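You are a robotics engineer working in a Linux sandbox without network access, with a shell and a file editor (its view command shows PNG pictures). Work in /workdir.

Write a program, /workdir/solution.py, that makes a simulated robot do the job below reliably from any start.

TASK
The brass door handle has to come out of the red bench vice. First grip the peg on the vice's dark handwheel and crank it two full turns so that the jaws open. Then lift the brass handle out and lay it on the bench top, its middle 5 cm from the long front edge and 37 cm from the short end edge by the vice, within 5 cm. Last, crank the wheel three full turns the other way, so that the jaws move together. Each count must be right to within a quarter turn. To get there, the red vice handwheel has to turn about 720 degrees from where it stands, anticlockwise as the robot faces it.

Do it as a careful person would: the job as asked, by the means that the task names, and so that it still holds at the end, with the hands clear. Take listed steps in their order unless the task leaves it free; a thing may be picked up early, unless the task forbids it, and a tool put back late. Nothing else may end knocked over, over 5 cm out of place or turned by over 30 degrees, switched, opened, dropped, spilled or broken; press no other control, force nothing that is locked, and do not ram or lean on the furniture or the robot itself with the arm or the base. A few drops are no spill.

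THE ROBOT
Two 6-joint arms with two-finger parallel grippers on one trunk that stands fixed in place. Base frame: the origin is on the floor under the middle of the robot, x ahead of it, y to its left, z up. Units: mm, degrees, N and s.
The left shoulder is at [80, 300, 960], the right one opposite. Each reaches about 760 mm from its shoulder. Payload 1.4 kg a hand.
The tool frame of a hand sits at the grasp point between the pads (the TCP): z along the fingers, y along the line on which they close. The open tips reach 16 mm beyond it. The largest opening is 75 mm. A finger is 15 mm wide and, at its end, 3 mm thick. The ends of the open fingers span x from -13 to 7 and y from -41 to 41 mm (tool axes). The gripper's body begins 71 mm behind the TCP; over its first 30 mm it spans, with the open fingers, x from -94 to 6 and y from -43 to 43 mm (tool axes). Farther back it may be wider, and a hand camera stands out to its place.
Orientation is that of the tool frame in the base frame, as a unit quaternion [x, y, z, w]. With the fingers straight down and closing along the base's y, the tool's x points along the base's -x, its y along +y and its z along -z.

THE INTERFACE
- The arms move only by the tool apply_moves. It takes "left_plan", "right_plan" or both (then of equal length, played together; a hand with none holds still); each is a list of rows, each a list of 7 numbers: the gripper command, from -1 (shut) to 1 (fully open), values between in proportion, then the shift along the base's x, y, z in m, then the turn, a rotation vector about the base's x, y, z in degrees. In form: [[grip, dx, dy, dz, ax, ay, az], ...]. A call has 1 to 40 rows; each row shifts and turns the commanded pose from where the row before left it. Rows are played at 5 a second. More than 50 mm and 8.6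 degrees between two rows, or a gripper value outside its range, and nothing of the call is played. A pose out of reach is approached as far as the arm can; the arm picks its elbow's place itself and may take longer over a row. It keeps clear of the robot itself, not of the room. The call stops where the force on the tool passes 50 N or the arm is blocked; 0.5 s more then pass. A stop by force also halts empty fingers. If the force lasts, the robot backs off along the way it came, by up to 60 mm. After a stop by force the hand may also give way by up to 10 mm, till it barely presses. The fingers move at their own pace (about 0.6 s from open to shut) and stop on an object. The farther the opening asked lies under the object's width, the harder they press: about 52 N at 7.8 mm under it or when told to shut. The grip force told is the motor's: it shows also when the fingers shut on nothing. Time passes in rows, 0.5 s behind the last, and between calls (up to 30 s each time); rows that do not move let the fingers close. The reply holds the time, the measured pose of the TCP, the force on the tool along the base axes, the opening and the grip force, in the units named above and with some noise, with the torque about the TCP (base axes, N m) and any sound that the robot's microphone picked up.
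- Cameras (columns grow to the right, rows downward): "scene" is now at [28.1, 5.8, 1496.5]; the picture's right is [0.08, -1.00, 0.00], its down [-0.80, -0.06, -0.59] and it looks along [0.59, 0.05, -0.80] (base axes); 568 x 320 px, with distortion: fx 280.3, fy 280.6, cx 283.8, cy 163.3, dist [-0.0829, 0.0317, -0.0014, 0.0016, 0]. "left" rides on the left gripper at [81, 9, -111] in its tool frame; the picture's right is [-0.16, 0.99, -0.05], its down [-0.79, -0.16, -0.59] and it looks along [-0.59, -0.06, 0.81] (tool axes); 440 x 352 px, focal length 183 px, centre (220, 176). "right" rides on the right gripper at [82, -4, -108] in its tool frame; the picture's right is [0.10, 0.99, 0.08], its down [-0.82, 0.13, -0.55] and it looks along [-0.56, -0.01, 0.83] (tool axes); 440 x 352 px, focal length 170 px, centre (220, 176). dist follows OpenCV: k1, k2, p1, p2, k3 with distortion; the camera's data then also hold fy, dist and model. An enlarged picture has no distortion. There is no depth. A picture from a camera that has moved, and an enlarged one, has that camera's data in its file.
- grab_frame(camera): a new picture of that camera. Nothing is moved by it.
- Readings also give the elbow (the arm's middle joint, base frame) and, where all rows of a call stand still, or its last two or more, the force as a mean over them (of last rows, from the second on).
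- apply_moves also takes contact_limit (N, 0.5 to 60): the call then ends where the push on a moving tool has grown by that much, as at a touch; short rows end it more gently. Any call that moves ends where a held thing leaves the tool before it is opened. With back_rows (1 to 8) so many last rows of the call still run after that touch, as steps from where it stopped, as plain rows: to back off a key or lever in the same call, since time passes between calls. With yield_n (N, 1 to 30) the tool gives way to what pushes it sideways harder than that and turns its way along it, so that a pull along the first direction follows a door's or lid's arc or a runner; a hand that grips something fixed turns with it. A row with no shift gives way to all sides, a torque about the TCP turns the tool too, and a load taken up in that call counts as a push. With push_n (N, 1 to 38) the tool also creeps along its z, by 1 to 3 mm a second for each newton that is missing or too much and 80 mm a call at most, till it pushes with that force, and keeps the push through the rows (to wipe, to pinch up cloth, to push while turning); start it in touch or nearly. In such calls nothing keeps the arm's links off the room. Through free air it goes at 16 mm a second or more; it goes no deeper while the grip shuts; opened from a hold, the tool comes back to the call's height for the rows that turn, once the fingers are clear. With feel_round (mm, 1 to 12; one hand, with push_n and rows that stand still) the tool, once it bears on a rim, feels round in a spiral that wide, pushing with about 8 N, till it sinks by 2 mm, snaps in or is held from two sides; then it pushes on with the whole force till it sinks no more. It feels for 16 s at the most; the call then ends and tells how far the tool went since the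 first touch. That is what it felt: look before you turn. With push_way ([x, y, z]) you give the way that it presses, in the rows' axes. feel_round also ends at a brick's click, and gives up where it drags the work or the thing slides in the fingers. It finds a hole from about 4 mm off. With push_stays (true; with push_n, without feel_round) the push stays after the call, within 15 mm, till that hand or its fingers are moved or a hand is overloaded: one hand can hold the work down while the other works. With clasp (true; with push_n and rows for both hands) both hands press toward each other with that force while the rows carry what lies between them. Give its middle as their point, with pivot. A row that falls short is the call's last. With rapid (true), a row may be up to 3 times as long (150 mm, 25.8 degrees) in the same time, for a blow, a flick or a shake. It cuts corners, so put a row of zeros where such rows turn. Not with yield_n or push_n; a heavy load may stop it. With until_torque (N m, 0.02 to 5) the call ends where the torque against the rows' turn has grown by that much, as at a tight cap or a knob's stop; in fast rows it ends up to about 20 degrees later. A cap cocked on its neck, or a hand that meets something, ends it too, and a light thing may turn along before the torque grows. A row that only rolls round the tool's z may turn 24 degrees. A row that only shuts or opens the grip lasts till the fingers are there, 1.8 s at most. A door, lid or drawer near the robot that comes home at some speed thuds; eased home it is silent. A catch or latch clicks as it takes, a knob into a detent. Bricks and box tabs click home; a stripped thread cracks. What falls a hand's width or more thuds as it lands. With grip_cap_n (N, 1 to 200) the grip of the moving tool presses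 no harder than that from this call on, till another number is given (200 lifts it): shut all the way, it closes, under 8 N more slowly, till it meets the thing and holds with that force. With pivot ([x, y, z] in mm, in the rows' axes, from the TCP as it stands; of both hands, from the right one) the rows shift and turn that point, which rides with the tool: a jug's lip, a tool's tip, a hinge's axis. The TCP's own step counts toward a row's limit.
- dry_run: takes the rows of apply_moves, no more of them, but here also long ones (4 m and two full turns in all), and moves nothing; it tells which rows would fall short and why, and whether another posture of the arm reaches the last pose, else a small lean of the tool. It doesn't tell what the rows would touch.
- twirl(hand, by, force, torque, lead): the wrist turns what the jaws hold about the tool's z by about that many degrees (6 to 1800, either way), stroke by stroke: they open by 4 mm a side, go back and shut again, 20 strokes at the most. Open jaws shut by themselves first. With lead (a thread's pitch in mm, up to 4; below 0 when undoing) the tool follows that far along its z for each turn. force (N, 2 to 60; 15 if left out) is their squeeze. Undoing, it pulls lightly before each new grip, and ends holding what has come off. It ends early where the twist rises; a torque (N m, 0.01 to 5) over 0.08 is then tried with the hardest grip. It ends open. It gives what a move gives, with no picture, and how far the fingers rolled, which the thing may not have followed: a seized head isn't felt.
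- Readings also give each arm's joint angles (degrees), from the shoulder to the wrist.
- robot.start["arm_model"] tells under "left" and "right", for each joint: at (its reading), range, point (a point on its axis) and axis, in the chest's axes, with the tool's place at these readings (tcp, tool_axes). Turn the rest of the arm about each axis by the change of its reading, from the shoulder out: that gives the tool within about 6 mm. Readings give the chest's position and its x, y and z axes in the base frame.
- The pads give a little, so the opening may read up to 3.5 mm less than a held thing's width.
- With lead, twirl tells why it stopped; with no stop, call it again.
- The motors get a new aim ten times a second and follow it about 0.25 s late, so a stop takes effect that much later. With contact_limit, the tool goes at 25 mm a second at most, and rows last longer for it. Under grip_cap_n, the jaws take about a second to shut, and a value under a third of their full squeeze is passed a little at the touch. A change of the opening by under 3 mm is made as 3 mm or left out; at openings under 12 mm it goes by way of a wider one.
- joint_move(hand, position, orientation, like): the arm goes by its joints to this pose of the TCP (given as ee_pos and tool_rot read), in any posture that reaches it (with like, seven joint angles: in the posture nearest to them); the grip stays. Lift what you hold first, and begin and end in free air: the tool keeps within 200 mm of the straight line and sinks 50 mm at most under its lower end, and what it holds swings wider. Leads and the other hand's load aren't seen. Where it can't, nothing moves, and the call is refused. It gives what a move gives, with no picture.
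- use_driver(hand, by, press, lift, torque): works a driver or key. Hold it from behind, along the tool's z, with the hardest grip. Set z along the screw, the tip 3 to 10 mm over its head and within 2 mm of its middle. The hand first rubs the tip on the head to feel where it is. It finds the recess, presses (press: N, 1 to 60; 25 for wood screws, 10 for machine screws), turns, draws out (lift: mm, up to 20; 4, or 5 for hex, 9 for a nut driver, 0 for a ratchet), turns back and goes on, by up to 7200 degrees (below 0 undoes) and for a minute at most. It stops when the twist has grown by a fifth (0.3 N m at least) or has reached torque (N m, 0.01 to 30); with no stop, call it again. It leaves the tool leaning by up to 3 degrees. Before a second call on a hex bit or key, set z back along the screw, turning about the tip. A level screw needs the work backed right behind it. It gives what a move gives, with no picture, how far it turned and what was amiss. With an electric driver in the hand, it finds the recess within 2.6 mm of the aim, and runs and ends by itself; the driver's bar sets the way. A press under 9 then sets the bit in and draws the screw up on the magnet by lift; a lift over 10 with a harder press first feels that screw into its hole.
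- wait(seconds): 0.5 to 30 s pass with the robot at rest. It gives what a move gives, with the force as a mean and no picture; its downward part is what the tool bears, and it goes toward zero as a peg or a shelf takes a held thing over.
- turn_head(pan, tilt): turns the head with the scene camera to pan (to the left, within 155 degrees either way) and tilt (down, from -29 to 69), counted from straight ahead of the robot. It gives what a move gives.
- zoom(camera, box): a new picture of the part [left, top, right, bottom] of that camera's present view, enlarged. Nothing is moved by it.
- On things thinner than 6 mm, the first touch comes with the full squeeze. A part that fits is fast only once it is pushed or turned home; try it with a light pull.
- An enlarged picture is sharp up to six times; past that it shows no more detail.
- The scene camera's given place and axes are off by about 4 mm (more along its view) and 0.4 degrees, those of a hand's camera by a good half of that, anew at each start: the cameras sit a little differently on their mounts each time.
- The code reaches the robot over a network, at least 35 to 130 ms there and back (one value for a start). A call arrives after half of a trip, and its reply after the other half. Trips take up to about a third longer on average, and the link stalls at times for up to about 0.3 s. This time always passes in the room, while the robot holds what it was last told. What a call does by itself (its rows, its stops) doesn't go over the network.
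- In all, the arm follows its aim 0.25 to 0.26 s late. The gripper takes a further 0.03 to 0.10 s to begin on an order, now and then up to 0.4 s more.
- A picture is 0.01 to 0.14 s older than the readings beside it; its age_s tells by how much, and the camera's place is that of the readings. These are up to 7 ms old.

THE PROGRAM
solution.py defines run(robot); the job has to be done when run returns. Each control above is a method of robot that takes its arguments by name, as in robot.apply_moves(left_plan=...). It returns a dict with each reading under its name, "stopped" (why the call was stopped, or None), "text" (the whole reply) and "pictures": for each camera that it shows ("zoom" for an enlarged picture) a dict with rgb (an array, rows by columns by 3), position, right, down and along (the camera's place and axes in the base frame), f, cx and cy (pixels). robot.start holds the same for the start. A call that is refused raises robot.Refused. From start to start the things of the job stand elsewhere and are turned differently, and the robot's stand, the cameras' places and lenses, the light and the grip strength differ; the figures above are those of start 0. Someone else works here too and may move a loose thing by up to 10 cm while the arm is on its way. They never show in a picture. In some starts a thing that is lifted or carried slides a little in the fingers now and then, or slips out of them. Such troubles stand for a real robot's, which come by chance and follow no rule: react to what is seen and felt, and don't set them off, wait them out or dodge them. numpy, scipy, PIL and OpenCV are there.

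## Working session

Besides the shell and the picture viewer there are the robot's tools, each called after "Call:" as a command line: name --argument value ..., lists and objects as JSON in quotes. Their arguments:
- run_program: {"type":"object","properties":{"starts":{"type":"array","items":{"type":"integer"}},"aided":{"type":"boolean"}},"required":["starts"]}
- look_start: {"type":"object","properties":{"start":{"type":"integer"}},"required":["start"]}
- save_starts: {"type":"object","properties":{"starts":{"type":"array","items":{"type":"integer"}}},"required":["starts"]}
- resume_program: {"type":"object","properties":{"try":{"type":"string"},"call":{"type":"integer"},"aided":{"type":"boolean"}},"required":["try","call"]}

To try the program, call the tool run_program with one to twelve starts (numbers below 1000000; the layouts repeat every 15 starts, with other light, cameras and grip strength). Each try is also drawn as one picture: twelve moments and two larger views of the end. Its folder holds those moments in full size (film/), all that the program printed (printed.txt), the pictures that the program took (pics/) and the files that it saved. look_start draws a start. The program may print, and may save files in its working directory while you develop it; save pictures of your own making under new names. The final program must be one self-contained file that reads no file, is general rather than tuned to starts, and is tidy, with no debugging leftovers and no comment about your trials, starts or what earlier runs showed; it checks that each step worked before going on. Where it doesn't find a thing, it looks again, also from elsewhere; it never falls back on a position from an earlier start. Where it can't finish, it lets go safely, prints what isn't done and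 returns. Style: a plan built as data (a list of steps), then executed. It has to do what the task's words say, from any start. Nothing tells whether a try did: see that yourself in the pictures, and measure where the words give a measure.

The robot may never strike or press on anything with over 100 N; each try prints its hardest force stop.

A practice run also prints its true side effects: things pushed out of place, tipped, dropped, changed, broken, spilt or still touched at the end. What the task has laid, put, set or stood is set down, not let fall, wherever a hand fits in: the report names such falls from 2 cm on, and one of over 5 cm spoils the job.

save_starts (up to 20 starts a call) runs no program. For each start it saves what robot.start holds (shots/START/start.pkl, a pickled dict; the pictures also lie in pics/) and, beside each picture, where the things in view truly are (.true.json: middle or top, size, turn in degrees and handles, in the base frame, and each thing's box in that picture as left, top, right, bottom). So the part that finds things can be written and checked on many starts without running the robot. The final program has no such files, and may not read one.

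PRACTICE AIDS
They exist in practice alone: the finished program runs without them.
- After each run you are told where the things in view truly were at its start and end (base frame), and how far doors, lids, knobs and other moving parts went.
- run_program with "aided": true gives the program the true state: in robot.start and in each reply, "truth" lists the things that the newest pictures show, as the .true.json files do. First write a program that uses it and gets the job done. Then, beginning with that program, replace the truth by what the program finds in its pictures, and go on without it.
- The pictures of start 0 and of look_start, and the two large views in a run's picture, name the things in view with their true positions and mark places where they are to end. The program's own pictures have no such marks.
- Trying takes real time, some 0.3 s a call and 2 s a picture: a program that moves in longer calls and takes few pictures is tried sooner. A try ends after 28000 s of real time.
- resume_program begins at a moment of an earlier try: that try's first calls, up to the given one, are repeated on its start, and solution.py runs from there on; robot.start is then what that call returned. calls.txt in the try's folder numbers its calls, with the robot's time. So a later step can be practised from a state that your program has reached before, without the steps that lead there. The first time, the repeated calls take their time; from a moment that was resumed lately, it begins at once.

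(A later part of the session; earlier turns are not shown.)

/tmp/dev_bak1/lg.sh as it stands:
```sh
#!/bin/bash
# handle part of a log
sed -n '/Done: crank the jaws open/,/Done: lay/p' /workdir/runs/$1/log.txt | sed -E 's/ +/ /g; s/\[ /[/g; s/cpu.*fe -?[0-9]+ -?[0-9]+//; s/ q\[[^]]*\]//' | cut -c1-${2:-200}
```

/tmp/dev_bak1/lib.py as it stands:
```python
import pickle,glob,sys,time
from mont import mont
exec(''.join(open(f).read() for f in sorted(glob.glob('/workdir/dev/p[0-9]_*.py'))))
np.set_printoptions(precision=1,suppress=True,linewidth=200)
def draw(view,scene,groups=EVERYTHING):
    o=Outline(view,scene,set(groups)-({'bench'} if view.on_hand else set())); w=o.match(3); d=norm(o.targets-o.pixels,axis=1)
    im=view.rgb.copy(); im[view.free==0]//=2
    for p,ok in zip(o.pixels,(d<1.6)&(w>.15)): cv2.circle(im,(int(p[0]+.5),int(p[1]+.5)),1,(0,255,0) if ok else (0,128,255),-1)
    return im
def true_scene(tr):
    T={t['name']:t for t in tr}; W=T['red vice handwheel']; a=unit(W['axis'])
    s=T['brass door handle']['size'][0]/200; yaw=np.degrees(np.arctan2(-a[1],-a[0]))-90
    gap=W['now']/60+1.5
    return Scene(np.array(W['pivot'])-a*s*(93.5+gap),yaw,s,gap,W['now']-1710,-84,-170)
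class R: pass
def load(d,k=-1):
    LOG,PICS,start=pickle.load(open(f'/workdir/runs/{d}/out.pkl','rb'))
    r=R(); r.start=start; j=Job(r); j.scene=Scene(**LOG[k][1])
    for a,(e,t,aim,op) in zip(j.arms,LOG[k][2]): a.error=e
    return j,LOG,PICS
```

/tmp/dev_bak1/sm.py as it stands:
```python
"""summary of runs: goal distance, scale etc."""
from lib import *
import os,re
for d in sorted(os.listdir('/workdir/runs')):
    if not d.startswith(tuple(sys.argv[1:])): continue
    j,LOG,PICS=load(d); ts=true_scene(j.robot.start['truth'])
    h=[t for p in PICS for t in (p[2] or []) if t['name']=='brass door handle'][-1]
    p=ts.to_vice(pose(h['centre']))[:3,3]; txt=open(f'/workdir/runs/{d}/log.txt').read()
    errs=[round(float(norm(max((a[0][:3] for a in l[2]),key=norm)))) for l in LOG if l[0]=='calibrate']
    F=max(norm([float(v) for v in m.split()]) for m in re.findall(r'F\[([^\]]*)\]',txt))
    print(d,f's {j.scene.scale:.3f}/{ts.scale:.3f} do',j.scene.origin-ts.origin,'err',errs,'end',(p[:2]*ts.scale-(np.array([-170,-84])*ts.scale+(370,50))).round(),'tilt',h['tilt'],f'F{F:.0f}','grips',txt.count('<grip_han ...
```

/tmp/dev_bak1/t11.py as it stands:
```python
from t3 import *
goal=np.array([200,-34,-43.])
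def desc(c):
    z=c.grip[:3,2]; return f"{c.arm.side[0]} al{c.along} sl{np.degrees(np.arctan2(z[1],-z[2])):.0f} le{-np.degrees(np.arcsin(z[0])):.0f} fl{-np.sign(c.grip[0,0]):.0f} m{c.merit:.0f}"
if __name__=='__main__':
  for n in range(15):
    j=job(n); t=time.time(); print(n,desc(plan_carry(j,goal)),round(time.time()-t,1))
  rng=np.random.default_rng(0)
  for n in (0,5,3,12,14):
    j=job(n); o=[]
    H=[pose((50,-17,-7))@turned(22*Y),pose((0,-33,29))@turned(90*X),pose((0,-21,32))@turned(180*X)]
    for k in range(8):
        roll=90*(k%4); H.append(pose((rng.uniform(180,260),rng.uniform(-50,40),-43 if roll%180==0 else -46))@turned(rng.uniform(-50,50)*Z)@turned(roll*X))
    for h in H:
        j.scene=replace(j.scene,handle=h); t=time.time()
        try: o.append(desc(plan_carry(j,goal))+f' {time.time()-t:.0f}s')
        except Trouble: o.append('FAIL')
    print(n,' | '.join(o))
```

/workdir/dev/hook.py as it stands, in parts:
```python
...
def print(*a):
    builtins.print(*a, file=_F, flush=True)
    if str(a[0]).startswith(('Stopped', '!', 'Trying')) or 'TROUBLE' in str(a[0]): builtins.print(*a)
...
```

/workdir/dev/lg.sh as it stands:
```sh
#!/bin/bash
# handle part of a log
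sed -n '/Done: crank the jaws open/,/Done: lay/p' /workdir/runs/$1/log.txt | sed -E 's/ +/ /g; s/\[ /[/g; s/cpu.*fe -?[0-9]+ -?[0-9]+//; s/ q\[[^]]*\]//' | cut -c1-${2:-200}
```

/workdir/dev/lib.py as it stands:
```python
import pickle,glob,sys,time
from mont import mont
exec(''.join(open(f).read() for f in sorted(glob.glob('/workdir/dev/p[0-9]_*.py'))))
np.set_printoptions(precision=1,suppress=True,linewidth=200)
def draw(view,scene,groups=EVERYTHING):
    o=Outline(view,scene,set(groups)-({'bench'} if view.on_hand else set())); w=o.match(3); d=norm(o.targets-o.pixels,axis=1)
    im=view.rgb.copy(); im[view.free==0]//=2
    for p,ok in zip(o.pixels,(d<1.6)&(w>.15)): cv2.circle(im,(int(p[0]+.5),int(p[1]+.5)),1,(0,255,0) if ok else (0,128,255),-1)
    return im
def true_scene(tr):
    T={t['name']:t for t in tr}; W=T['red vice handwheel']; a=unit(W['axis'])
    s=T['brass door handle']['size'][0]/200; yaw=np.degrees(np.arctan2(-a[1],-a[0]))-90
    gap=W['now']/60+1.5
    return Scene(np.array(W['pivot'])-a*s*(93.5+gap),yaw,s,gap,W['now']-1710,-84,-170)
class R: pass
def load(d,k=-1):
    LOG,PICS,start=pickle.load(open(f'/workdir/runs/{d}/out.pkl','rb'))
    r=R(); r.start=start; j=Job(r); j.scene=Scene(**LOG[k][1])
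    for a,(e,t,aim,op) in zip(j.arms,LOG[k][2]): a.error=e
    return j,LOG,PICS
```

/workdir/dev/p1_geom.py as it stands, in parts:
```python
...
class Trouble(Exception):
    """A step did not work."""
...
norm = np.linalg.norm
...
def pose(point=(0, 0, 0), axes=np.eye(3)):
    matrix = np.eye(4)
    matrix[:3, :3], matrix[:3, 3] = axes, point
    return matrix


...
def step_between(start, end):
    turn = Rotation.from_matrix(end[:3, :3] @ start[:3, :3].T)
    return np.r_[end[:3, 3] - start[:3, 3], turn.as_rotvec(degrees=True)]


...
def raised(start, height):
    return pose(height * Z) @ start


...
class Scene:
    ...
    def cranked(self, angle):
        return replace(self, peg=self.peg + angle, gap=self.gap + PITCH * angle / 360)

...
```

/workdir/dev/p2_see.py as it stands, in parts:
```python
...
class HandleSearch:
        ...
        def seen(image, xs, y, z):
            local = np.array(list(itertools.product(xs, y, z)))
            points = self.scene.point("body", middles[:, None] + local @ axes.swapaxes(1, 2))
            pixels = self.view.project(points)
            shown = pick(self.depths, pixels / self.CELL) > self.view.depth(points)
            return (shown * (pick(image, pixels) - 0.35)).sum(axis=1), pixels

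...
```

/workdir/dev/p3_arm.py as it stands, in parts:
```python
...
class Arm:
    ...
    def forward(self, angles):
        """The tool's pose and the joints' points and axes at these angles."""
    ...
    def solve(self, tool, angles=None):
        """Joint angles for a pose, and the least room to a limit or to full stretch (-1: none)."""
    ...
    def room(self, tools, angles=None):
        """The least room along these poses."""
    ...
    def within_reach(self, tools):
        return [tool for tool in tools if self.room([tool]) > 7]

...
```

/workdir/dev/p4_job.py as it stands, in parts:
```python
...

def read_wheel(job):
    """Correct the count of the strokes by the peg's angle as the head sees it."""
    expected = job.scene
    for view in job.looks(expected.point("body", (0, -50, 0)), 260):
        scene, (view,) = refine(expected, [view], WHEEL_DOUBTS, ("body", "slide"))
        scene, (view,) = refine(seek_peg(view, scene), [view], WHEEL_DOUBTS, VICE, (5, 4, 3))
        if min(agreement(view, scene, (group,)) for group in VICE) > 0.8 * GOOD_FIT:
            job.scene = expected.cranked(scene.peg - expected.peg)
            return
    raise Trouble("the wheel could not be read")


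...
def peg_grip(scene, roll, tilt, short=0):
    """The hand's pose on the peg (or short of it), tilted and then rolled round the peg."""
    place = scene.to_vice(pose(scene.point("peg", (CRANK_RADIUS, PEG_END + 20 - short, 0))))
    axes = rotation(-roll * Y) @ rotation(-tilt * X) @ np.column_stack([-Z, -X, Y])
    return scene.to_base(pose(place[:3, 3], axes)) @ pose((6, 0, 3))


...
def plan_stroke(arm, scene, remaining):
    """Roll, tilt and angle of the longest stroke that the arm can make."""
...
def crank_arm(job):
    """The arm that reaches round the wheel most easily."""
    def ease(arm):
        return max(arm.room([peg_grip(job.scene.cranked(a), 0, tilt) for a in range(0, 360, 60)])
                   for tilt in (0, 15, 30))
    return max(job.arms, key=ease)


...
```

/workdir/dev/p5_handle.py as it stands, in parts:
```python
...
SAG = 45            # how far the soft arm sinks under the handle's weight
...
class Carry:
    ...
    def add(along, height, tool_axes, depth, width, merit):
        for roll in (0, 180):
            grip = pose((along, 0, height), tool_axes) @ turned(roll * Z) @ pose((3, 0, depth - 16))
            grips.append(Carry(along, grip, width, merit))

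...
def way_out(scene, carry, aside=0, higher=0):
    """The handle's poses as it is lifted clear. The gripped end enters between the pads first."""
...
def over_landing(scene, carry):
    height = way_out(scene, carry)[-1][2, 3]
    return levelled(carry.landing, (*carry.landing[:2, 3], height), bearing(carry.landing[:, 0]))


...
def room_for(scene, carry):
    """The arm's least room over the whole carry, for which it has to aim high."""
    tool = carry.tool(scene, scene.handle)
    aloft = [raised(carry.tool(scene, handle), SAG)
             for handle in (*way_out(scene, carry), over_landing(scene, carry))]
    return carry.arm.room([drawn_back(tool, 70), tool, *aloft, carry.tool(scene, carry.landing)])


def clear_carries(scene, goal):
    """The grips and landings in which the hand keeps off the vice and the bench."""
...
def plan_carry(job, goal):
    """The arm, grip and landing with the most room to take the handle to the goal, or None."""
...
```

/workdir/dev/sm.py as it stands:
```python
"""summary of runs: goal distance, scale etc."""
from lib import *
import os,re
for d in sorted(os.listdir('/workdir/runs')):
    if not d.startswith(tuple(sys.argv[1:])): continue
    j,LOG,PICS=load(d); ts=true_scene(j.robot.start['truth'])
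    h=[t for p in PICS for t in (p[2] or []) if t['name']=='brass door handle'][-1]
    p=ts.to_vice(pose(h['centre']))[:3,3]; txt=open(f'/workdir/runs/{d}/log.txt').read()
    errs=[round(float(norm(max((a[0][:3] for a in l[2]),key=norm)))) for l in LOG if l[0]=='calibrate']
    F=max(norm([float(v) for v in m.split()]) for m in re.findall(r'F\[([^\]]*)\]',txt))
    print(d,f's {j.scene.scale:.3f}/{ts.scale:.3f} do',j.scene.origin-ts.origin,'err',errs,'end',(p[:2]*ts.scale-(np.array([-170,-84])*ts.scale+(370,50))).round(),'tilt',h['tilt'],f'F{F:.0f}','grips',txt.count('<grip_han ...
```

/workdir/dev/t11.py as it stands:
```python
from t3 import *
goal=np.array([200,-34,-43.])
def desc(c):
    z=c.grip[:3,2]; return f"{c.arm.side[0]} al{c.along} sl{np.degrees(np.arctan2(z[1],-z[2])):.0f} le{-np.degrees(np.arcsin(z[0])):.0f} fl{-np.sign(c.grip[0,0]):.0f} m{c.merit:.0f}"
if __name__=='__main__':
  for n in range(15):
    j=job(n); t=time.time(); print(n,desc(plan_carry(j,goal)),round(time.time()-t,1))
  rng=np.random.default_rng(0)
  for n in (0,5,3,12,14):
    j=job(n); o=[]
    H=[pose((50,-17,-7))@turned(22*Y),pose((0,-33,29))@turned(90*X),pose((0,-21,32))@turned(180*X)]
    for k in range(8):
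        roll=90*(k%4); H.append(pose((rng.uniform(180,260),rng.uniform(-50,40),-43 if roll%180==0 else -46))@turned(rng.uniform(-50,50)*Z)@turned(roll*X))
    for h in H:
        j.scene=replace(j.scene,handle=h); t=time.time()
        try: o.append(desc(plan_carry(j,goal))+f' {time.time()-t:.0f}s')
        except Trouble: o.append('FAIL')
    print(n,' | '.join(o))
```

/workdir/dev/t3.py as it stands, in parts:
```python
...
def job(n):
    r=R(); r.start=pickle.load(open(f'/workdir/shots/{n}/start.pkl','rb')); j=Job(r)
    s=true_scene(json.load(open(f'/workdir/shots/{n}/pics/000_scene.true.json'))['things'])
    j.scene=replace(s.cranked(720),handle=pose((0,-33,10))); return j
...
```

```bash
cd /workdir/dev; python3 sm.py 027; for s in 200 220; do grep "^<" ../runs/027_start$s/log.txt | sed -E 's/cpu.* gap/ gap/; s/ fe .*//; s/make_stroke/s/; s/read_wheel/READ/; s/calibrate/c/' | awk '{printf "%s%s ", $1, $5}'; echo; done; sed -n '/Done: lay/,$p' ../runs/027_start200/log.txt | sed -E 's/ +/ /g; s/\[ /[/g; s/cpu.* gap/ gap/; s/ fe .*//; s/ q\[[^]]*\]//' | cut -c1-150 | sed -n 1,50p
```

```text
027_start200 s 1.004/1.020 do [-0.2  0.2  5. ] err [9, 10, 13, 9, 9, 10, 9, 9, 8, 9] end [ 9. 19.] tilt 0 F14 grips 1 strokes 17 stops 1
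027_start215 s 1.023/1.020 do [-0.2  1.9  0.4] err [13, 13, 13, 13, 13, 14] end [-1. 10.] tilt 0 F13 grips 1 strokes 10 stops 0
027_start216 s 0.995/1.000 do [-3.3  2.3 -0.5] err [14, 14, 14, 15, 14, 16] end [-3. 15.] tilt 0 F14 grips 1 strokes 10 stops 0
027_start220 s 1.022/1.020 do [ 0.1 -2.  -8.3] err [13, 14, 14, 14, 14, 14, 13, 14] end [-1.  1.] tilt 90 F15 grips 2 strokes 15 stops 0
027_start224 s 0.990/1.000 do [-0.1 -2.7  4. ] err [16, 17, 15, 15, 19, 17, 17] end [0. 3.] tilt 90 F34 grips 1 strokes 21 stops 0
027_start225 s 1.011/1.000 do [ 2.  -3.  -1.9] err [7, 8, 10, 9, 9, 9, 9] end [ 2. 15.] tilt 101 F16 grips 1 strokes 15 stops 0
<find_vice>27 <survey>29 <overview>29 <overview>29 <measure>30 <READ>29 <c>29 <s>207 <s>385 <READ>365 <c>365 <s>491 <s>617 <s>738 <READ>663 <c>663 <s>745 <READ>724 <c>724 <s>747 <READ>730 <crank>730 <find_handle>730 <plan_carry>730 <c>730 <grip_handle>730 <lift_handle>730 <let_go>730 <lay_handle>730 <find_handle>730 <READ>730 <c>730 <s>563 <s>391 <READ>412 <c>412 <s>289 <s>162 <s>33 <READ>60 <c>60 <s>31 <READ>48 <c>48 <s>-74 <s>-199 <s>-328 <READ>-293 <c>-293 <s>-327 <READ>-325 <crank>-325 <find_handle>-325 
<find_vice>30 <survey>30 <overview>30 <overview>30 <measure>30 <READ>30 <c>30 <s>147 <s>265 <s>387 <READ>385 <c>385 <s>503 <s>622 <s>747 <READ>747 <crank>747 <find_handle>747 <plan_carry>747 <c>747 <plan_carry>747 <c>747 <grip_handle>747 <lift_handle>747 <let_go>747 <lay_handle>747 <find_handle>747 <plan_carry>747 <c>747 <grip_handle>747 <lift_handle>747 <let_go>747 <lay_handle>747 <find_handle>747 <READ>748 <c>748 <s>572 <s>485 <s>393 <READ>400 <c>400 <s>218 <s>128 <s>34 <READ>44 <c>44 <s>-141 <s>-231 <s>-326 <READ>-315 <crank>-315 <find_handle>-315 
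Done: lay the handle on the bench
<read_wheel>  gap 41.9 peg 730
 #136 l t245 n19 p[423. 105.2 955.9] lag[2.1 -4.6 0.6 0.4 -0.4 -0.5] F[-1.8 2.6 3. ] M[1. 11. -2.] gap 74.5 
<calibrate>  gap 41.9 peg 730
 #139 l t248 n2 p[450.3 100.3 954.2] lag[4.7 -2.7 2.3 0.2 -0.3 -0.3] F[-3.3 1.5 1.7] M[-3. 7. 6.] gap 74.5 
 #140 l t249 n1 p[455.4 97.4 958.6] lag[3.4 -2. -0.2 0.3 0.3 -0.2] F[-1.6 -0.1 2.5] M[6. 9. 8.] gap 74.5 
 #141 l t251 n8 p[510.5 90. 958.9] lag[3.2 -0.2 -0.5 0.8 0.7 -0.4] F[-2.6 0.4 0.6] M[-5. -8. 4.] gap 74.5 
 #142 l t254 n14 p[510.4 86.4 963.8] lag[0.6 -0.4 0.4 0.1 -0.1 -0.1] F[-0.6 1. 2.3] M[13. 12. -5.] gap 74.5 
 #143 l t256 n3 p[510.5 86.2 962.1] lag[0.5 -0.2 2.1 -0.2 -0.5 -0. ] F[0.6 0.3 2.5] M[-7. -35. 2.] gap 19.5 
 #144 l t261 n24 p[522.9 174.1 933.7] lag[0.3 4. 6.2 3.5 -0.5 -0.1] F[3.4 -2.8 -0.7] M[-54. -20. 34.] gap 19.9 
 #145 l t263 n3 p[522.7 176.2 935.9] lag[0.5 1.9 4. 0.6 -0.1 0. ] F[1.8 -1.5 -2.4] M[-7. -1. 2.] gap 75.0 
<make_stroke>  gap 39.1 peg 563
 #146 l t267 n19 p[519.9 164. 939.9] lag[0.3 1.5 -2.4 -0. 0.2 -0.5] F[0.2 -0.9 1.1] M[9. 6. 4.] gap 75.0 
 #147 l t269 n3 p[519.5 166.3 933. ] lag[0.7 -0.8 4.5 -0.5 -1.2 -0.8] F[3. -1.4 0.2] M[-1. 0. -5.] gap 20.4 
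 #148 l t274 n25 p[517.5 107.6 990.2] lag[-0.8 -4.9 -12.1 1.4 1.6 -0.3] F[0.9 2.2 5.3] M[-19. 62. 16.] gap 19.9 
 #149 l t276 n3 p[515.8 103. 982.5] lag[0.9 -0.3 -4.4 0.9 0.9 0.2] F[1.2 0. 1.3] M[0. 0. -3.] gap 75.0 
<make_stroke>  gap 36.2 peg 391
 #150 l t279 n10 p[456.5 108.5 972.7] lag[0.3 0.7 6. -0.1 -0.6 0.3] F[2.3 -2.1 -2. ] M[0. 10. -3.] gap 75.0 
 #151 l t283 n18 p[311. 508.6 1048.4] lag[3.8 1. 0.7 -0.4 0.1 -0.5] F[-2.6 -4. -3.4] M[6. 0. 7.] gap 75.0 
<read_wheel>  gap 36.6 peg 412
 #153 l t287 n18 p[428.4 116.6 982.4] lag[3.5 -1. 0.3 0.7 -0.3 -0.2] F[-0.6 2. 4.2] M[0. 14. 0.] gap 75.0 
<calibrate>  gap 36.6 peg 412
 #156 l t292 n12 p[461.1 105.8 988.4] lag[1.8 0.6 1.2 -0.2 -0.4 -0. ] F[0. 1.3 1.1] M[10. 6. -6.] gap 75.0 
 #157 l t294 n8 p[513.8 100.8 991.1] lag[4.1 0.1 -1.5 0.3 0.4 -0.3] F[-2.9 0.9 0.7] M[1. -9. 1.] gap 75.0 
 #158 l t295 n2 p[513.8 100.8 991.2] lag[4.1 0.1 -1.6 0.3 0.4 -0.3] F[-3. 0. 0.3] M[0. -7. 5.] gap 75.0 
 #159 l t296 n1 p[517.5 100.4 986.9] lag[3.6 0.5 1.4 0.1 -0.2 -0.4] F[-1.9 0.1 -0.1] M[-4. -10. 3.] gap 75.0 
 #160 l t297 n3 p[517.5 100.3 986.9] lag[3.6 0.6 1.4 0.2 -0.2 -0.2] F[-3.5 0.8 1.1] M[-8. -42. 3.] gap 20.2 
 #161 l t302 n19 p[520.2 113.4 910.8] lag[2.3 11.9 -0.6 4.1 0.3 1. ] F[1.1 -3.6 2. ] M[-44. -18. 55.] gap 19.9 
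 #162 l t303 n3 p[521.1 122.7 910.5] lag[1.4 2.6 -0.3 0.9 0.5 0.4] F[-0.5 -0.9 0.6] M[-2. 1. -1.] gap 75.0 
<make_stroke>  gap 34.5 peg 289
 #163 l t306 n10 p[520.7 113.7 912.9] lag[0.7 2. -1.8 0.1 0.4 -0.3] F[1.4 -1.1 1.7] M[10. 8. 4.] gap 75.0 
 #164 l t308 n3 p[519.9 108.8 916.2] lag[1.5 6.9 -5.1 1. 1. 0.9] F[0.4 -2.2 0.5] M[9. 13. 37.] gap 19.7 
 #165 l t312 n19 p[528.7 174.4 953.8] lag[1.1 2.9 17.8 2.9 -2. 1. ] F[5. -1.2 -6.8] M[-48. -75. 8.] gap 19.9 
 #166 l t314 n3 p[528.7 175.8 957.9] lag[1.1 1.5 13.7 -0. -1.2 0.5] F[4.1 -1.1 -4.5] M[-4. 8. -5.] gap 75.0 
<make_stroke>  gap 32.4 peg 162
 #167 l t318 n18 p[527. 166.8 964.6] lag[1.9 1.8 -0.4 -0.1 0.2 -0.4] F[-2.5 0.7 2.9] M[10. 9. 0.] gap 75.0 
 #168 l t320 n3 p[527.1 175. 957.2] lag[1.8 -6.4 7. -0.6 -0.9 -1.6] F[1.4 1.9 -0.3] M[-3. -35. -42.] gap 20.4 
 #169 l t324 n19 p[523.1 104.3 990.1] lag[1.2 -2.9 -12.8 3.4 2. -0.5] F[-3.5 3.5 8. ] M[-25. 111. -16.] gap 19.9 
 #170 l t326 n3 p[522.7 102. 979.1] lag[1.6 -0.6 -1.8 1.3 0.6 -0.2] F[-0.4 0.9 0.7] M[-5. -4. 1.] gap 75.0 
<make_stroke>  gap 30.3 peg 33
 #171 l t328 n10 p[463.2 106.1 972.8] lag[1.3 2.6 6.2 -0.7 -0.4 0.5] F[2.8 -1.6 -4. ] M[9. 1. -6.] gap 75.0 
 #172 l t332 n19 p[309.7 507.5 1045.1] lag[5.2 2.1 4. -0.9 0.3 -0.4] F[-2.7 -3.4 -3.9] M[11. -2. 2.] gap 75.0 
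<read_wheel>  gap 30.7 peg 60
 #174 l t337 n18 p[434. 122.5 981.6] lag[4.3 -2.7 4.3 0.3 -0.6 -0.6] F[0.6 1. 1.5] M[1. 14. 4.] gap 75.0 
<calibrate>  gap 30.7 peg 60
 #177 l t340 n3 p[468.1 113.1 989.4] lag[1.7 1.9 -2.7 0.4 0.4 -0.1] F[-0.8 -1.3 4.3] M[8. 13. 4.] gap 75.0 
 #178 l t340 n1 p[468.7 114.2 987.8] lag[2.4 2.4 -3.2 0.6 0.6 -0.4] F[-0.5 -0.7 2.9] M[1. 1. 4.] gap 75.0 
 #179 l t343 n8 p[521.1 109.7 985.2] lag[4.9 1.3 -0.6 0.6 0.6 -0.4] F[-6. 1.7 0.8] M[-8. -8. 8.] gap 75.0 
 #180 l t344 n2 p[520.5 109.3 983.5] lag[4.2 0.2 3.2 0.3 -0.1 -0.3] F[-1.2 0.5 1. ] M[-4. 1. -2.] gap 75.0 
 #181 l t344 n1 p[523.8 107.9 988.8] lag[4.3 1.7 0.5 0.7 0.3 -0.5] F[-2.7 1. 0.4] M[-5. -7. 3.] gap 75.0 
```

```bash
cd /workdir/dev && f(){ sed -E 's/ +/ /g; s/\[ /[/g; s/cpu.* gap/ gap/; s/ fe .*//' | cut -c1-${1:-175}; }; grep -B16 -A5 "STOP" ../runs/027_start200/log.txt | f 330; echo; python3 - <<'E'
import re,numpy as np
L=open('/workdir/runs/027_start224/log.txt').read().split('\n')
for i,l in enumerate(L):
    m=re.search(r'F\[([^\]]*)\]',l)
    if m and np.linalg.norm([float(v) for v in m.group(1).split()])>17: print(re.sub(' +',' ',l)[:175])
E
./lg.sh 027_start220 150 | sed -n '/lift_handle/,/plan_carry/p' | head -22
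```

```text
 #38 l t81 n8 p[461. 99.5 956.9] lag[2.3 2.2 0.2 0.1 -0.1 -0.4] F[-1.2 1.5 4.6] M[4. 11. -2.] gap 74.5 q[43. 25. 142. -75. 127. -63.] 
 #39 l t82 n1 p[463.2 100.5 957.3] lag[1.9 2.9 -0. 0.1 -0.2 -0.3] F[-1. -0.7 -0.1] M[3. -2. 5.] gap 74.5 q[43. 25. 142. -75. 126. -63.] 
 #40 l t84 n8 p[516.9 96.5 961.6] lag[3.1 1.4 -4.3 0.6 0.3 -0.5] F[-3.6 0.7 1.9] M[-3. -9. 3.] gap 74.5 q[37. 30. 131. -70. 121. -63.] 
 #41 l t85 n2 p[517.2 95.9 961. ] lag[1. 0.2 -3.9 0.5 0.3 0. ] F[-1.9 2.5 0.6] M[-6. -6. -2.] gap 74.5 q[38. 30. 131. -70. 121. -63.] 
 #42 l t86 n1 p[517.4 95.2 958.7] lag[1.6 1.1 -4.7 0.5 0.3 -0.3] F[-2.3 2.8 1.1] M[-8. -7. -4.] gap 74.5 q[38. 31. 130. -70. 121. -63.] 
 #43 l t88 n3 p[517.6 95.3 955.5] lag[1.4 1. -1.5 -0.1 0. -0.1] F[-0.2 0. 0.8] M[3. -5. 0.] gap 19.9 q[38. 31. 130. -70. 121. -63.] 
 #44 l t92 n19 p[520.7 148.9 987.2] lag[1.4 7.2 -3.1 -2.2 0.2 1. ] F[-0.3 -3.3 3.2] M[44. 11. 35.] gap 19.7 q[16. 17. 142. -68. 99. 62.] 
 #45 l t94 n3 p[522.1 153.3 986.9] lag[0. 2.8 -2.8 -0.2 0.2 0.3] F[0.7 -0.6 0. ] M[4. 2. 3.] gap 75.0 q[16. 18. 142. -69. 98. 64.] 
<make_stroke>  gap 37.9 peg 491
 #46 l t98 n19 p[520. 166.6 984.9] lag[1.6 0.2 1.8 0.1 -0.6 -0.2] F[-1.5 2.6 -0.4] M[-6. 1. -3.] gap 75.0 q[33. 24. 130. -58. 131. -76.] 
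 #47 l t100 n3 p[520.4 167. 989. ] lag[1.2 -0.2 -2.3 0.2 0.2 -0.4] F[-1.7 1.1 1.4] M[-6. -12. 1.] gap 19.7 q[33. 24. 130. -59. 131. -76.] 
 #48 l t104 n19 p[515.3 148.3 912.1] lag[0.9 -12.9 -1.9 -2.5 0.5 -2.3] F[-10.2 4.8 3.3] M[17. -55. 18.] gap 19.5 q[14. 24. 141. -64. 88. 48.] 
 #49 l t106 n3 p[515.3 135.2 913.8] lag[0.9 0.2 -3.6 -0.6 0.3 -0.1] F[-1.9 1.7 1.3] M[5. -4. 3.] gap 74.5 q[14. 25. 140. -64. 86. 50.] 
<make_stroke>  gap 40.0 peg 617
 #50 l t110 n16 p[516.3 150.2 912.3] lag[1.3 -2. -0.1 0.2 -0.6 -0.4] F[-2. 2.3 3.2] M[0. 12. -5.] gap 74.5 q[35. 35. 130. -64. 132. -60.] 
 #51 l t111 n3 p[519.3 153.9 926.8] lag[-1.7 -5.7 -14.6 0. 2.4 -2. ] F[-0.5 2.7 3.2] M[-9. 47. -23.] gap 20.4 q[34. 34. 129. -67. 133. -62.] 
 #52 l t116 n19 p[509.5 85.4 968.1] lag[0. 0. 0. 0. 0. 0.] F[0.4 -0.6 -0.2] M[-3. 2. 4.] gap 0.0 q[22. 16. 136. -52. 92. 56.] ('STOP', 'stopped in row 18 (left hand): the held thing left the tool; the commanded pose is now the measured one', 't: 116.0\nleft_ee_pos: [510.0, 88.0, 958.9]\nleft_tool_rot: [-0.24, 0.727, -0.393, 0.50
 #53 l t118 n3 p[509.4 85.4 968.1] lag[0.1 0. 0. 0. 0. 0. ] F[-0.5 -0.1 1.7] M[-1. 3. 1.] gap 75.0 q[22. 16. 136. -52. 92. 56.] 
<make_stroke>  gap 42.0 peg 738
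 #54 l t120 n10 p[450.7 94.4 961.4] lag[-1.2 -0.3 3.6 -0.5 -0.6 0. ] F[4.2 -0.5 -0.5] M[8. 7. -1.] gap 75.0 q[25. 7. 149. -56. 96. 56.] 
 #55 l t124 n19 p[317.8 506.2 1049.2] lag[-2.9 3.4 -0.1 0.2 0.5 0.2] F[-3.7 -3.8 -5. ] M[-1. -8. 5.] gap 75.0 q[-39. -3. 96. 58. 90. -1.] 
<read_wheel>  gap 40.8 peg 663

 #10 r t22 n34 p[ 372.8 300.1 1045.1] lag[-2.8 2.3 -5. -0.7 0. 0.5] F[ -7. -15.2 -4.6] M[11. -7. -5.] gap 75.1 q[62. 54. 35. 26. 90. 0.] 
 #117 l t221 n17 p[326.8 512.8 905.5] lag[ 0.9 10.8 -16.7 -2.2 2.7 3.6] F[-23.6 -18.7 15.9] M[-21. 0. -21.] gap 19.6 q[-47. -2. 169. -61. 63. -63.] 
 #151 l t280 n12 p[327. 474.1 967.2] lag[ 5.2 7. -17.6 2. 2.6 2. ] F[-24.4 -7.5 10.7] M[-62. -52. 28.] gap 19.6 q[-57. -23. 162. -33. 37. -42.] 
 #165 l t306 n14 p[332.8 481.6 913.1] lag[ -0.8 10.4 -16.2 0.1 3.2 2.9] F[-19.7 -10.5 12.8] M[ -7. -59. 11.] gap 20.0 q[-44. -17. 166. -37. 62. -52.] 
 #170 l t318 n20 p[333. 546.3 944.2] lag[ 3.2 15.3 -4. 2.3 1.6 3.4] F[-17.3 -11.7 7.7] M[-90. 14. -69.] gap 20.0 q[-49. 6. 168. -78. 64. -78.] 
 #195 l t366 n14 p[334. 478.9 914.7] lag[ 5.5 7.3 -14.6 0.8 2.3 2.3] F[-17.6 -7.9 10.3] M[ 0. -52. 80.] gap 19.2 q[-56. -6. 165. -52. 37. -39.] 
 #210 l t400 n15 p[337.7 475.1 966.1] lag[ 6.4 6.8 -15.8 0.7 2.6 2.1] F[-29.4 -11.2 12.8] M[-59. -10. -6.] gap 20.0 q[-51. -22. 166. -43. 46. -50.] 
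<lift_handle>  h[0.6 -31. 9.5 -3. 1.5 1.2] hb[664.8 68.6 953.4] 
 #96 r t184 n2 p[643. -212.7 923.5] lag[5.9 6. 38.8 2. -5.4 1.1] F[5.8 -0.9 -3.7] M[-21. 6. -12.] gap 42.8 
 #97 r t185 n2 p[643.6 -212.4 936.3] lag[6. 5.8 13.4 1.5 -2.2 0.4] F[-7.3 0.1 -2.7] M[-13. -5. 4.] gap 42.8 
 #98 r t186 n1 p[641.9 -211.8 925.6] lag[8.1 6.8 18.2 1.7 -3.1 0.4] F[-0.3 -1.6 -2.1] M[-16. 2. 5.] gap 42.8 
 #99 r t188 n6 p[643.2 -212.6 913. ] lag[0.9 2.1 -4.5 0.1 -0.2 0.3] F[-4.6 -0.4 0.4] M[1. -3. 7.] gap 42.5 
 #100 r t189 n2 p[644.9 -212.4 912. ] lag[-0.8 1.9 -13.5 0. 0.6 0.3] F[-0.8 -0.6 2.6] M[-18. 13. -7.] gap 42.5 
 #101 r t190 n3 p[649.2 -212.3 915.8] lag[-5.1 1.8 -17.3 -0.1 2.1 0.1] F[-0.8 -0.9 2.8] M[-6. 12. 3.] gap 54.6 
 #102 r t193 n11 p[614. -230. 966.7] lag[-4.4 0.4 5.7 -0.2 -0.1 0.4] F[3.7 1.2 -0.3] M[-2. -9. -3.] gap 54.6 
<let_go>  h[197.8 -33.6 -37.3 -11.2 -1.9 -0.3] hb[652.2 -132.6 905.6] 
<lay_handle>  h[197.8 -33.6 -37.3 -11.2 -1.9 -0.3] hb[652.2 -132.6 905.6] 
 #103 r t197 n17 p[333. -488.8 1046.8] lag[-2.5 -0.4 2.3 -0.6 -0. 0.4] F[3.8 -1.8 3.7] M[9. 1. -5.] gap 74.7 
<find_handle>  h[199.6 -2.7 -46. -87. 0.4 -0.5] hb[683.6 -136. 896.7] 
<plan_carry>  h[199.6 -2.7 -46. -87. 0.4 -0.5] hb[683.6 -136. 896.7] 
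<lift_handle>  h[199.4 0.3 -46.1 -92. 1. -2.5] hb[686.6 -135.9 896.6] 
 #121 r t233 n2 p[631.5 -215.1 938.5] lag[9.1 6.4 33.8 1.8 -5.4 0.3] F[10. 1.2 -1.6] M[-27. 12. 0.] gap 20.1 
 #122 r t234 n2 p[631.4 -213.3 957. ] lag[10. 4.8 15.4 1.7 -3.4 -0.3] F[-11. -1.8 -4.9] M[-21. -6. -1.] gap 20.1 
 #123 r t235 n2 p[630.9 -212. 936.2] lag[9.6 5.2 15.2 1.8 -3.4 -0.4] F[-6.5 -0.6 -2.9] M[-23. 6. 2.] gap 20.1 
 #124 r t236 n1 p[630.6 -210.5 932.3] lag[9.3 4.3 14.8 1.9 -3.3 -0.4] F[-13.7 -3. -6. ] M[-24. -2. 8.] gap 20.1 
 #125 r t238 n6 p[629. -211. 909.6] lag[1.2 -0.3 0.8 -0.1 -0.3 -0.2] F[-8.4 -1.5 -1.7] M[0. 2. 2.] gap 20.1 
 #126 r t239 n2 p[631.5 -210.2 907.7] lag[-1.3 -1.1 -7.3 -0.6 0.4 -0.2] F[1.5 0.8 1.5] M[7. 2. 7.] gap 20.1 
 #127 r t240 n2 p[636.4 -209.4 906.6] lag[-6.2 -1.9 -16.2 -0.6 2. -0.1] F[6.7 1.2 3.5] M[-5. 7. 7.] gap 20.1 
 #128 r t241 n3 p[634.3 -210.3 896.1] lag[-4.1 -1. -5.7 -0.5 1. -0.1] F[2.1 1.2 2.3] M[2. 9. -1.] gap 32.2 
```

```bash
cd /workdir/dev && cat lib.py t17.py t19.py
```

```text
import pickle,glob,sys,time
from mont import mont
exec(''.join(open(f).read() for f in sorted(glob.glob('/workdir/dev/p[0-9]_*.py'))))
np.set_printoptions(precision=1,suppress=True,linewidth=200)
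def draw(view,scene,groups=EVERYTHING):
    o=Outline(view,scene,set(groups)-({'bench'} if view.on_hand else set())); w=o.match(3); d=norm(o.targets-o.pixels,axis=1)
    im=view.rgb.copy(); im[view.free==0]//=2
    for p,ok in zip(o.pixels,(d<1.6)&(w>.15)): cv2.circle(im,(int(p[0]+.5),int(p[1]+.5)),1,(0,255,0) if ok else (0,128,255),-1)
    return im
def true_scene(tr):
    T={t['name']:t for t in tr}; W=T['red vice handwheel']; a=unit(W['axis'])
    s=T['brass door handle']['size'][0]/200; yaw=np.degrees(np.arctan2(-a[1],-a[0]))-90
    gap=W['now']/60+1.5
    return Scene(np.array(W['pivot'])-a*s*(93.5+gap),yaw,s,gap,W['now']-1710,-84,-170)
class R: pass
def load(d,k=-1):
    LOG,PICS,start=pickle.load(open(f'/workdir/runs/{d}/out.pkl','rb'))
    r=R(); r.start=start; j=Job(r); j.scene=Scene(**LOG[k][1])
    for a,(e,t,aim,op) in zip(j.arms,LOG[k][2]): a.error=e
    return j,LOG,PICS
"""stroke plans per layout"""
from t11 import *
for n in range(15):
    j=job(n); j.scene=j.scene.cranked(-720); arm=crank_arm(j); o=[]
    for rem in (720,-1080):
        s=j.scene
        while abs(rem)>12:
            r,t,a=plan_stroke(arm,s,rem); o.append(f'{a:.0f}/{t}'); s=s.cranked(a); rem-=a
        j.scene=s
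    print(n,arm.side,*o)
"""planner on typical poses in/at the vice"""
from t11 import *
H={'std':pose((0,-33,10)),'B':pose((50,-20,-6))@turned(26*Y),'Bs':pose((60,-20,-8))@turned(24*Y)@turned(90*X),'Bs2':pose((60,-20,-8))@turned(24*Y)@turned(-90*X),'Bu':pose((60,-20,5))@turned(30*Y)@turned(180*X),
'side':pose((0,-25,29))@turned(90*X),'up':pose((0,-21,32))@turned(180*X),'C':pose((-50,-25,-7))@turned(-25*Y),'top':pose((20,-50,61))@turned(10*Z),'tops':pose((20,-30,80))@turned(25*Z)@turned(90*X),
'base':pose((155,-32,-45))@turned(20*Z)@turned(-95*X),'base2':pose((125,-20,-36))@turned(-5*Z)@turned(6*Y)}
for n in eval(sys.argv[1]):
    j=job(n); o=[]
    for k in (sys.argv[2:] or H):
        j.scene=replace(j.scene,handle=H[k]); t=time.time(); c=plan_carry(j,goal)
        o.append(k+':'+(desc(c)+f' r{room_for(j.scene,c):.0f}' if c else 'FAIL')+f' {time.time()-t:.0f}s')
    print(n,' | '.join(o),flush=True)
```

```bash
cd /workdir/dev && cat t11.py | head -20; cat > t21.py <<'E'
from t11 import *
rng=np.random.default_rng(int(sys.argv[1]))
for n in eval(sys.argv[2]):
    j=job(n); s0=j.scene; o=[]
    for sc in (0.92,0.96,1.04,1.08):
        org=s0.origin.copy(); org[2]*=sc/s0.scale; org[:2]+=rng.uniform(-25,25,2)
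        s=replace(s0,origin=org,scale=sc,yaw=s0.yaw+rng.uniform(-5,5),handle=pose((0,-33,10)))
        j.scene=s.cranked(-720); arm=crank_arm(j); k=0
        try:
            t=j.scene
            for rem in (360,360,-360,-360,-360):
                looks=[peg_grip(t,roll,tilt,85) for roll in (0,-30,30) for tilt in (15,30,45,60)]
                if not arm.within_reach(looks): raise Trouble('look')
                r,ti,a=plan_stroke(arm,t,rem)
                if not any(arm.room([peg_grip(t,*w,sh) for sh in (55,25,0)])>5 for w in ((r,ti),(0,15),(0,30))): raise Trouble('in')
                while abs(rem)>12:
                    r,ti,a=plan_stroke(arm,t,rem); k+=1; t=t.cranked(a); rem-=a
        except Trouble as e: k=f'FAIL {e}'
        j.scene=s; g=np.array([s.end+370/sc,s.front+50/sc,-43]); c=plan_carry(j,g)
        o.append(f'{sc}: {arm.side[0]}{k} '+(f'{c.arm.side[0]}{c.along} m{c.merit:.0f} r{room_for(s,c):.0f}' if c else f'FAIL {org}'))
    print(n,' | '.join(o),flush=True)
E
(OMP_NUM_THREADS=1 timeout 560 python3 t21.py 1 "(0,1,3,5,7)" > /tmp/a.txt 2>&1 &) ; OMP_NUM_THREADS=1 timeout 560 python3 t21.py 2 "(8,10,12,14)"; sleep 30; cat /tmp/a.txt
```

```text
from t3 import *
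goal=np.array([200,-34,-43.])
def desc(c):
    z=c.grip[:3,2]; return f"{c.arm.side[0]} al{c.along} sl{np.degrees(np.arctan2(z[1],-z[2])):.0f} le{-np.degrees(np.arcsin(z[0])):.0f} fl{-np.sign(c.grip[0,0]):.0f} m{c.merit:.0f}"
if __name__=='__main__':
  for n in range(15):
    j=job(n); t=time.time(); print(n,desc(plan_carry(j,goal)),round(time.time()-t,1))
  rng=np.random.default_rng(0)
  for n in (0,5,3,12,14):
    j=job(n); o=[]
    H=[pose((50,-17,-7))@turned(22*Y),pose((0,-33,29))@turned(90*X),pose((0,-21,32))@turned(180*X)]
    for k in range(8):
        roll=90*(k%4); H.append(pose((rng.uniform(180,260),rng.uniform(-50,40),-43 if roll%180==0 else -46))@turned(rng.uniform(-50,50)*Z)@turned(roll*X))
    for h in H:
        j.scene=replace(j.scene,handle=h); t=time.time()
        try: o.append(desc(plan_carry(j,goal))+f' {time.time()-t:.0f}s')
        except Trouble: o.append('FAIL')
    print(n,' | '.join(o))
8 0.92: l10 r80 m35 r36 | 0.96: l10 r80 m37 r38 | 1.04: l10 r80 m40 r44 | 1.08: l10 r80 m37 r29
10 0.92: l15 r80 m35 r31 | 0.96: l15 r80 m43 r13 | 1.04: l10 r80 m35 r21 | 1.08: l10 FAIL [ 696.9   89.2 1008. ]
12 0.92: l10 r80 m35 r22 | 0.96: l10 r80 m37 r28 | 1.04: l10 r80 m40 r34 | 1.08: l10 r80 m40 r44
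14 0.92: l20 l80 m44 r23 | 0.96: l20 l80 m43 r21 | 1.04: l15 l80 m43 r25 | 1.08: l12 l80 m42 r21
0 0.92: l15 r80 m30 r29 | 0.96: l15 r80 m44 r10 | 1.04: l10 FAIL [697.1  88.1 979.7] | 1.08: l10 FAIL [ 657.1  105.3 1017.4]
1 0.92: l10 r80 m35 r28 | 0.96: l10 r80 m37 r33 | 1.04: l10 r80 m40 r40 | 1.08: l10 r80 m40 r43
3 0.92: l10 r80 m35 r42 | 0.96: l10 r80 m37 r39 | 1.04: l10 r80 m40 r37 | 1.08: l10 r80 m37 r32
5 0.92: l15 r80 m35 r40 | 0.96: l15 r80 m37 r20 | 1.04: l10 FAIL [698.4 103.  969.6] | 1.08: l10 FAIL [ 694.2  115.6 1006.9]
7 0.92: l12 r80 m35 r41 | 0.96: l10 r80 m37 r37 | 1.04: l10 r80 m40 r29 | 1.08: l10 r80 m19 r24
```

```bash
cd /workdir/dev && cat > t22.py <<'E'
from t11 import *
for n in range(15):
    s=job(n).scene; print(n,s.origin,round(s.yaw),round(s.scale,3),end=' | ')
print()
j=job(5); s0=j.scene; print(j.arms[1].pivots, j.arms[1].length)
sc=float(sys.argv[1]); z=float(sys.argv[2])
s=replace(s0,scale=sc,handle=pose((0,-33,10))); g=np.array([s.end+370/sc,s.front+50/sc,-43])
C=list(clear_carries(s,g)); print(len(C))
import t11,t3,lib
lib.clear_carries=lambda scene,goal:C
for yaw in (-100,-85):
  for y in (40,110,180,250):
    o=[]
    for x in (680,700,720,740):
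        j.scene=replace(s,origin=np.array([x,y,z]),yaw=yaw); c=plan_carry(j,g)
        o.append(f'{desc(c)} r{room_for(j.scene,c):.0f}' if c else 'FAIL')
    print(yaw,y,' | '.join(o),flush=True)
E
OMP_NUM_THREADS=1 timeout 570 python3 t22.py 1.02 952
```

```text
0 [680.7  92.7 942. ] -86 1.0 | 1 [ 709.2 -113.9  939. ] -138 1.0 | 2 [739.8 -87.5 941. ] -136 1.0 | 3 [700.1  -7.2 960. ] -131 1.02 | 4 [744.2 -74.7 963. ] -136 1.02 | 5 [693.7 115.  951. ] -96 1.02 | 6 [731.9 -90.1 944. ] -139 1.0 | 7 [728.1 -18.2 950. ] -128 1.0 | 8 [ 736.9 -104.8  964. ] -138 1.02 | 9 [710.9 -64.9 955. ] -133 1.02 | 10 [696.3  69.7 952. ] -93 1.02 | 11 [694.7 -38.5 945. ] -133 1.0 | 12 [ 693.2 -177.1  936. ] -142 1.0 | 13 [ 703.2 -142.1  932. ] -142 1.0 | 14 [504.9 512.5 931. ] -91 1.0 | 
[[  59.9 -299.9  919.1]
 [  79.9 -300.   960. ]
 [ 198.7 -300.6 1195.7]
 [ 440.8 -302.  1124.7]
 [ 480.4 -302.2 1050.8]
 [ 441.  -302.2 1015.4]] 516.247672263321
227
-100 40 r al80 sl46 le45 fl-1 m40 r30 | r al80 sl53 le50 fl-1 m35 r35 | r al80 sl53 le50 fl-1 m35 r22 | r al80 sl53 le50 fl-1 m35 r6
-100 110 r al80 sl53 le50 fl-1 m35 r34 | r al80 sl53 le50 fl-1 m35 r18 | r al80 sl53 le50 fl-1 m35 r2 | FAIL
-100 180 r al80 sl53 le60 fl-1 m19 r14 | FAIL | FAIL | FAIL
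-100 250 l al80 sl53 le-5 fl1 m33 r32 | l al80 sl53 le-5 fl1 m33 r20 | l al80 sl53 le-5 fl1 m33 r6 | FAIL
-85 40 r al80 sl53 le15 fl1 m41 r18 | r al80 sl53 le15 fl1 m41 r1 | FAIL | FAIL
-85 110 FAIL | FAIL | FAIL | FAIL
-85 180 FAIL | FAIL | FAIL | FAIL
-85 250 FAIL | FAIL | FAIL | FAIL
```

```bash
cd /workdir/dev && cat > t23.py <<'E'
from t11 import *
j=job(5); s0=j.scene
sc=1.02; z=952
s=replace(s0,scale=sc,handle=pose((0,-33,10))); g=np.array([s.end+370/sc,s.front+50/sc,-43])
C=list(clear_carries(s,g))
import collections
print(sorted({desc(replace(c,arm=j.arms[1])).rsplit(' ',1)[0][2:] for c in C}))
def stretch(arm,t):
    a,r=arm.solve(t)
    if r>=0: return round(r)
    return -round(norm(step_between(arm.forward(a)[0],t)*(1,1,1,3,3,3)))
for x,y,yaw in ((681,93,-86),(700,110,-85),(700,180,-100),(700,180,-85)):
    sn=replace(s,origin=np.array([x,y,z]),yaw=yaw); R=[]
    for c in C:
        for arm in j.arms:
            tool=c.tool(sn,sn.handle)
            if arm.room([tool])<0: continue
            al=[raised(c.tool(sn,h),SAG) for h in (*way_out(sn,c),over_landing(sn,c))]
            r=[stretch(arm,t) for t in [tool,*al,c.tool(sn,c.landing)]]
            R.append((min(r),desc(replace(c,arm=arm)),r))
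    R.sort(key=lambda a:-a[0]); print(x,y,yaw); seen=set()
    for r in R:
        k=r[1].rsplit(' ',1)[0]
        if k not in seen and len(seen)<5: seen.add(k); print('   ',*r)
E
OMP_NUM_THREADS=1 timeout 570 python3 t23.py
```

```text
['al-80 sl0 le15 fl-1', 'al-80 sl46 le10 fl-1', 'al-80 sl53 le-0 fl-1', 'al-80 sl53 le10 fl-1', 'al-80 sl53 le5 fl-1', 'al80 sl-46 le-0 fl1', 'al80 sl-46 le10 fl1', 'al80 sl-46 le15 fl1', 'al80 sl-46 le20 fl1', 'al80 sl-46 le25 fl1', 'al80 sl-46 le30 fl1', 'al80 sl-46 le35 fl1', 'al80 sl-46 le40 fl-1', 'al80 sl-46 le40 fl1', 'al80 sl-46 le45 fl-1', 'al80 sl-46 le5 fl1', 'al80 sl-46 le50 fl-1', 'al80 sl-46 le55 fl-1', 'al80 sl-46 le60 fl-1', 'al80 sl-53 le-0 fl1', 'al80 sl-53 le10 fl1', 'al80 sl-53 le15 fl1', 'al80 sl-53 le20 fl1', 'al80 sl-53 le25 fl1', 'al80 sl-53 le30 fl1', 'al80 sl-53 le35 fl-1', 'al80 sl-53 le35 fl1', 'al80 sl-53 le40 fl-1', 'al80 sl-53 le45 fl-1', 'al80 sl-53 le5 fl1', 'al80 sl-53 le50 fl-1', 'al80 sl-53 le55 fl-1', 'al80 sl-53 le60 fl-1', 'al80 sl0 le-0 fl1', 'al80 sl0 le-10 fl1', 'al80 sl0 le-15 fl1', 'al80 sl0 le-5 fl1', 'al80 sl0 le10 fl1', 'al80 sl0 le15 fl1', 'al80 sl0 le20 fl1', 'al80 sl0 le25 fl1', 'al80 sl0 le30 fl-1', 'al80 sl0 le30 fl1', 'al80 sl0 le35 fl-1', 'al80 sl0 le35 fl1', 'al80 sl0 le40 fl-1', 'al80 sl0 le40 fl1', 'al80 sl0 le45 fl-1', 'al80 sl0 le45 fl1', 'al80 sl0 le5 fl1', 'al80 sl0 le50 fl-1', 'al80 sl0 le50 fl1', 'al80 sl0 le55 fl-1', 'al80 sl0 le60 fl-1', 'al80 sl46 le-0 fl1', 'al80 sl46 le-10 fl1', 'al80 sl46 le-5 fl1', 'al80 sl46 le10 fl1', 'al80 sl46 le15 fl1', 'al80 sl46 le20 fl1', 'al80 sl46 le25 fl1', 'al80 sl46 le30 fl1', 'al80 sl46 le35 fl1', 'al80 sl46 le40 fl-1', 'al80 sl46 le40 fl1', 'al80 sl46 le45 fl-1', 'al80 sl46 le45 fl1', 'al80 sl46 le5 fl1', 'al80 sl46 le50 fl-1', 'al80 sl46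 le50 fl1', 'al80 sl46 le55 fl-1', 'al80 sl46 le55 fl1', 'al80 sl46 le60 fl-1', 'al80 sl46 le60 fl1', 'al80 sl53 le-0 fl1', 'al80 sl53 le-10 fl1', 'al80 sl53 le-5 fl1', 'al80 sl53 le10 fl1', 'al80 sl53 le15 fl1', 'al80 sl53 le20 fl1', 'al80 sl53 le25 fl1', 'al80 sl53 le30 fl1', 'al80 sl53 le35 fl1', 'al80 sl53 le40 fl1', 'al80 sl53 le45 fl-1', 'al80 sl53 le45 fl1', 'al80 sl53 le5 fl1', 'al80 sl53 le50 fl-1', 'al80 sl53 le50 fl1', 'al80 sl53 le55 fl-1', 'al80 sl53 le55 fl1', 'al80 sl53 le60 fl-1', 'al80 sl53 le60 fl1']
681 93 -86
    6 r al80 sl53 le45 fl-1 m30 [41, 21, 11, 6, 23, 30, 32, 29, 26, 24]
    5 r al80 sl53 le50 fl-1 m35 [41, 20, 10, 5, 23, 28, 29, 28, 24, 22]
    4 r al80 sl53 le10 fl1 m32 [15, 14, 8, 4, 15, 21, 23, 26, 28, 29]
    4 r al80 sl53 le15 fl1 m41 [16, 16, 9, 4, 17, 21, 24, 27, 29, 30]
    4 r al80 sl53 le20 fl1 m43 [17, 17, 9, 4, 18, 22, 25, 27, 30, 32]
700 110 -85
    -91 r al80 sl53 le45 fl-1 m30 [34, -25, -72, -91, 0, 7, 9, 29, 26, 24]
    -96 r al80 sl53 le50 fl-1 m35 [34, -28, -77, -96, -10, 5, 6, 28, 25, 21]
    -98 r al80 sl53 le15 fl1 m41 [16, -49, -81, -98, -41, 3, 9, 26, 29, 30]
    -100 r al80 sl53 le10 fl1 m32 [15, -57, -85, -100, -50, 3, 9, 26, 28, 29]
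    -100 r al80 sl53 le20 fl1 m43 [17, -46, -82, -100, -39, 2, 6, 27, 30, 26]
700 180 -100
    0 l al-80 sl53 le5 fl-1 m12 [35, 39, 40, 32, 3, 2, 0]
    -9 l al-80 sl53 le10 fl-1 m-5 [34, 38, 41, 37, 6, -5, -9]
    -12 l al-80 sl53 le-0 fl-1 m-4 [36, 40, 34, 26, -12, 4, 3]
    -16 r al80 sl53 le60 fl-1 m19 [35, 5, -15, -16, 23, 47, 49, 47, 57, 62]
    -28 r al80 sl53 le50 fl1 m11 [5, 3, -28, -28, 7, 9, 11, 13, 2, -5]
700 180 -85
    -131 l al-80 sl53 le-0 fl-1 m-4 [24, 28, 30, 30, 24, -131, -48]
    -176 r al80 sl53 le50 fl-1 m35 [5, -142, -167, -176, -113, -63, -27, 23, 32, 20]
    -176 r al80 sl53 le55 fl-1 m10 [5, -140, -167, -176, -111, -66, -36, 19, 31, 16]
    -178 r al80 sl53 le45 fl-1 m30 [4, -147, -170, -178, -119, -65, -22, 26, 32, 24]
    -178 r al80 sl53 le60 fl-1 m19 [4, -142, -169, -178, -112, -72, -49, 15, 47, 48]
```

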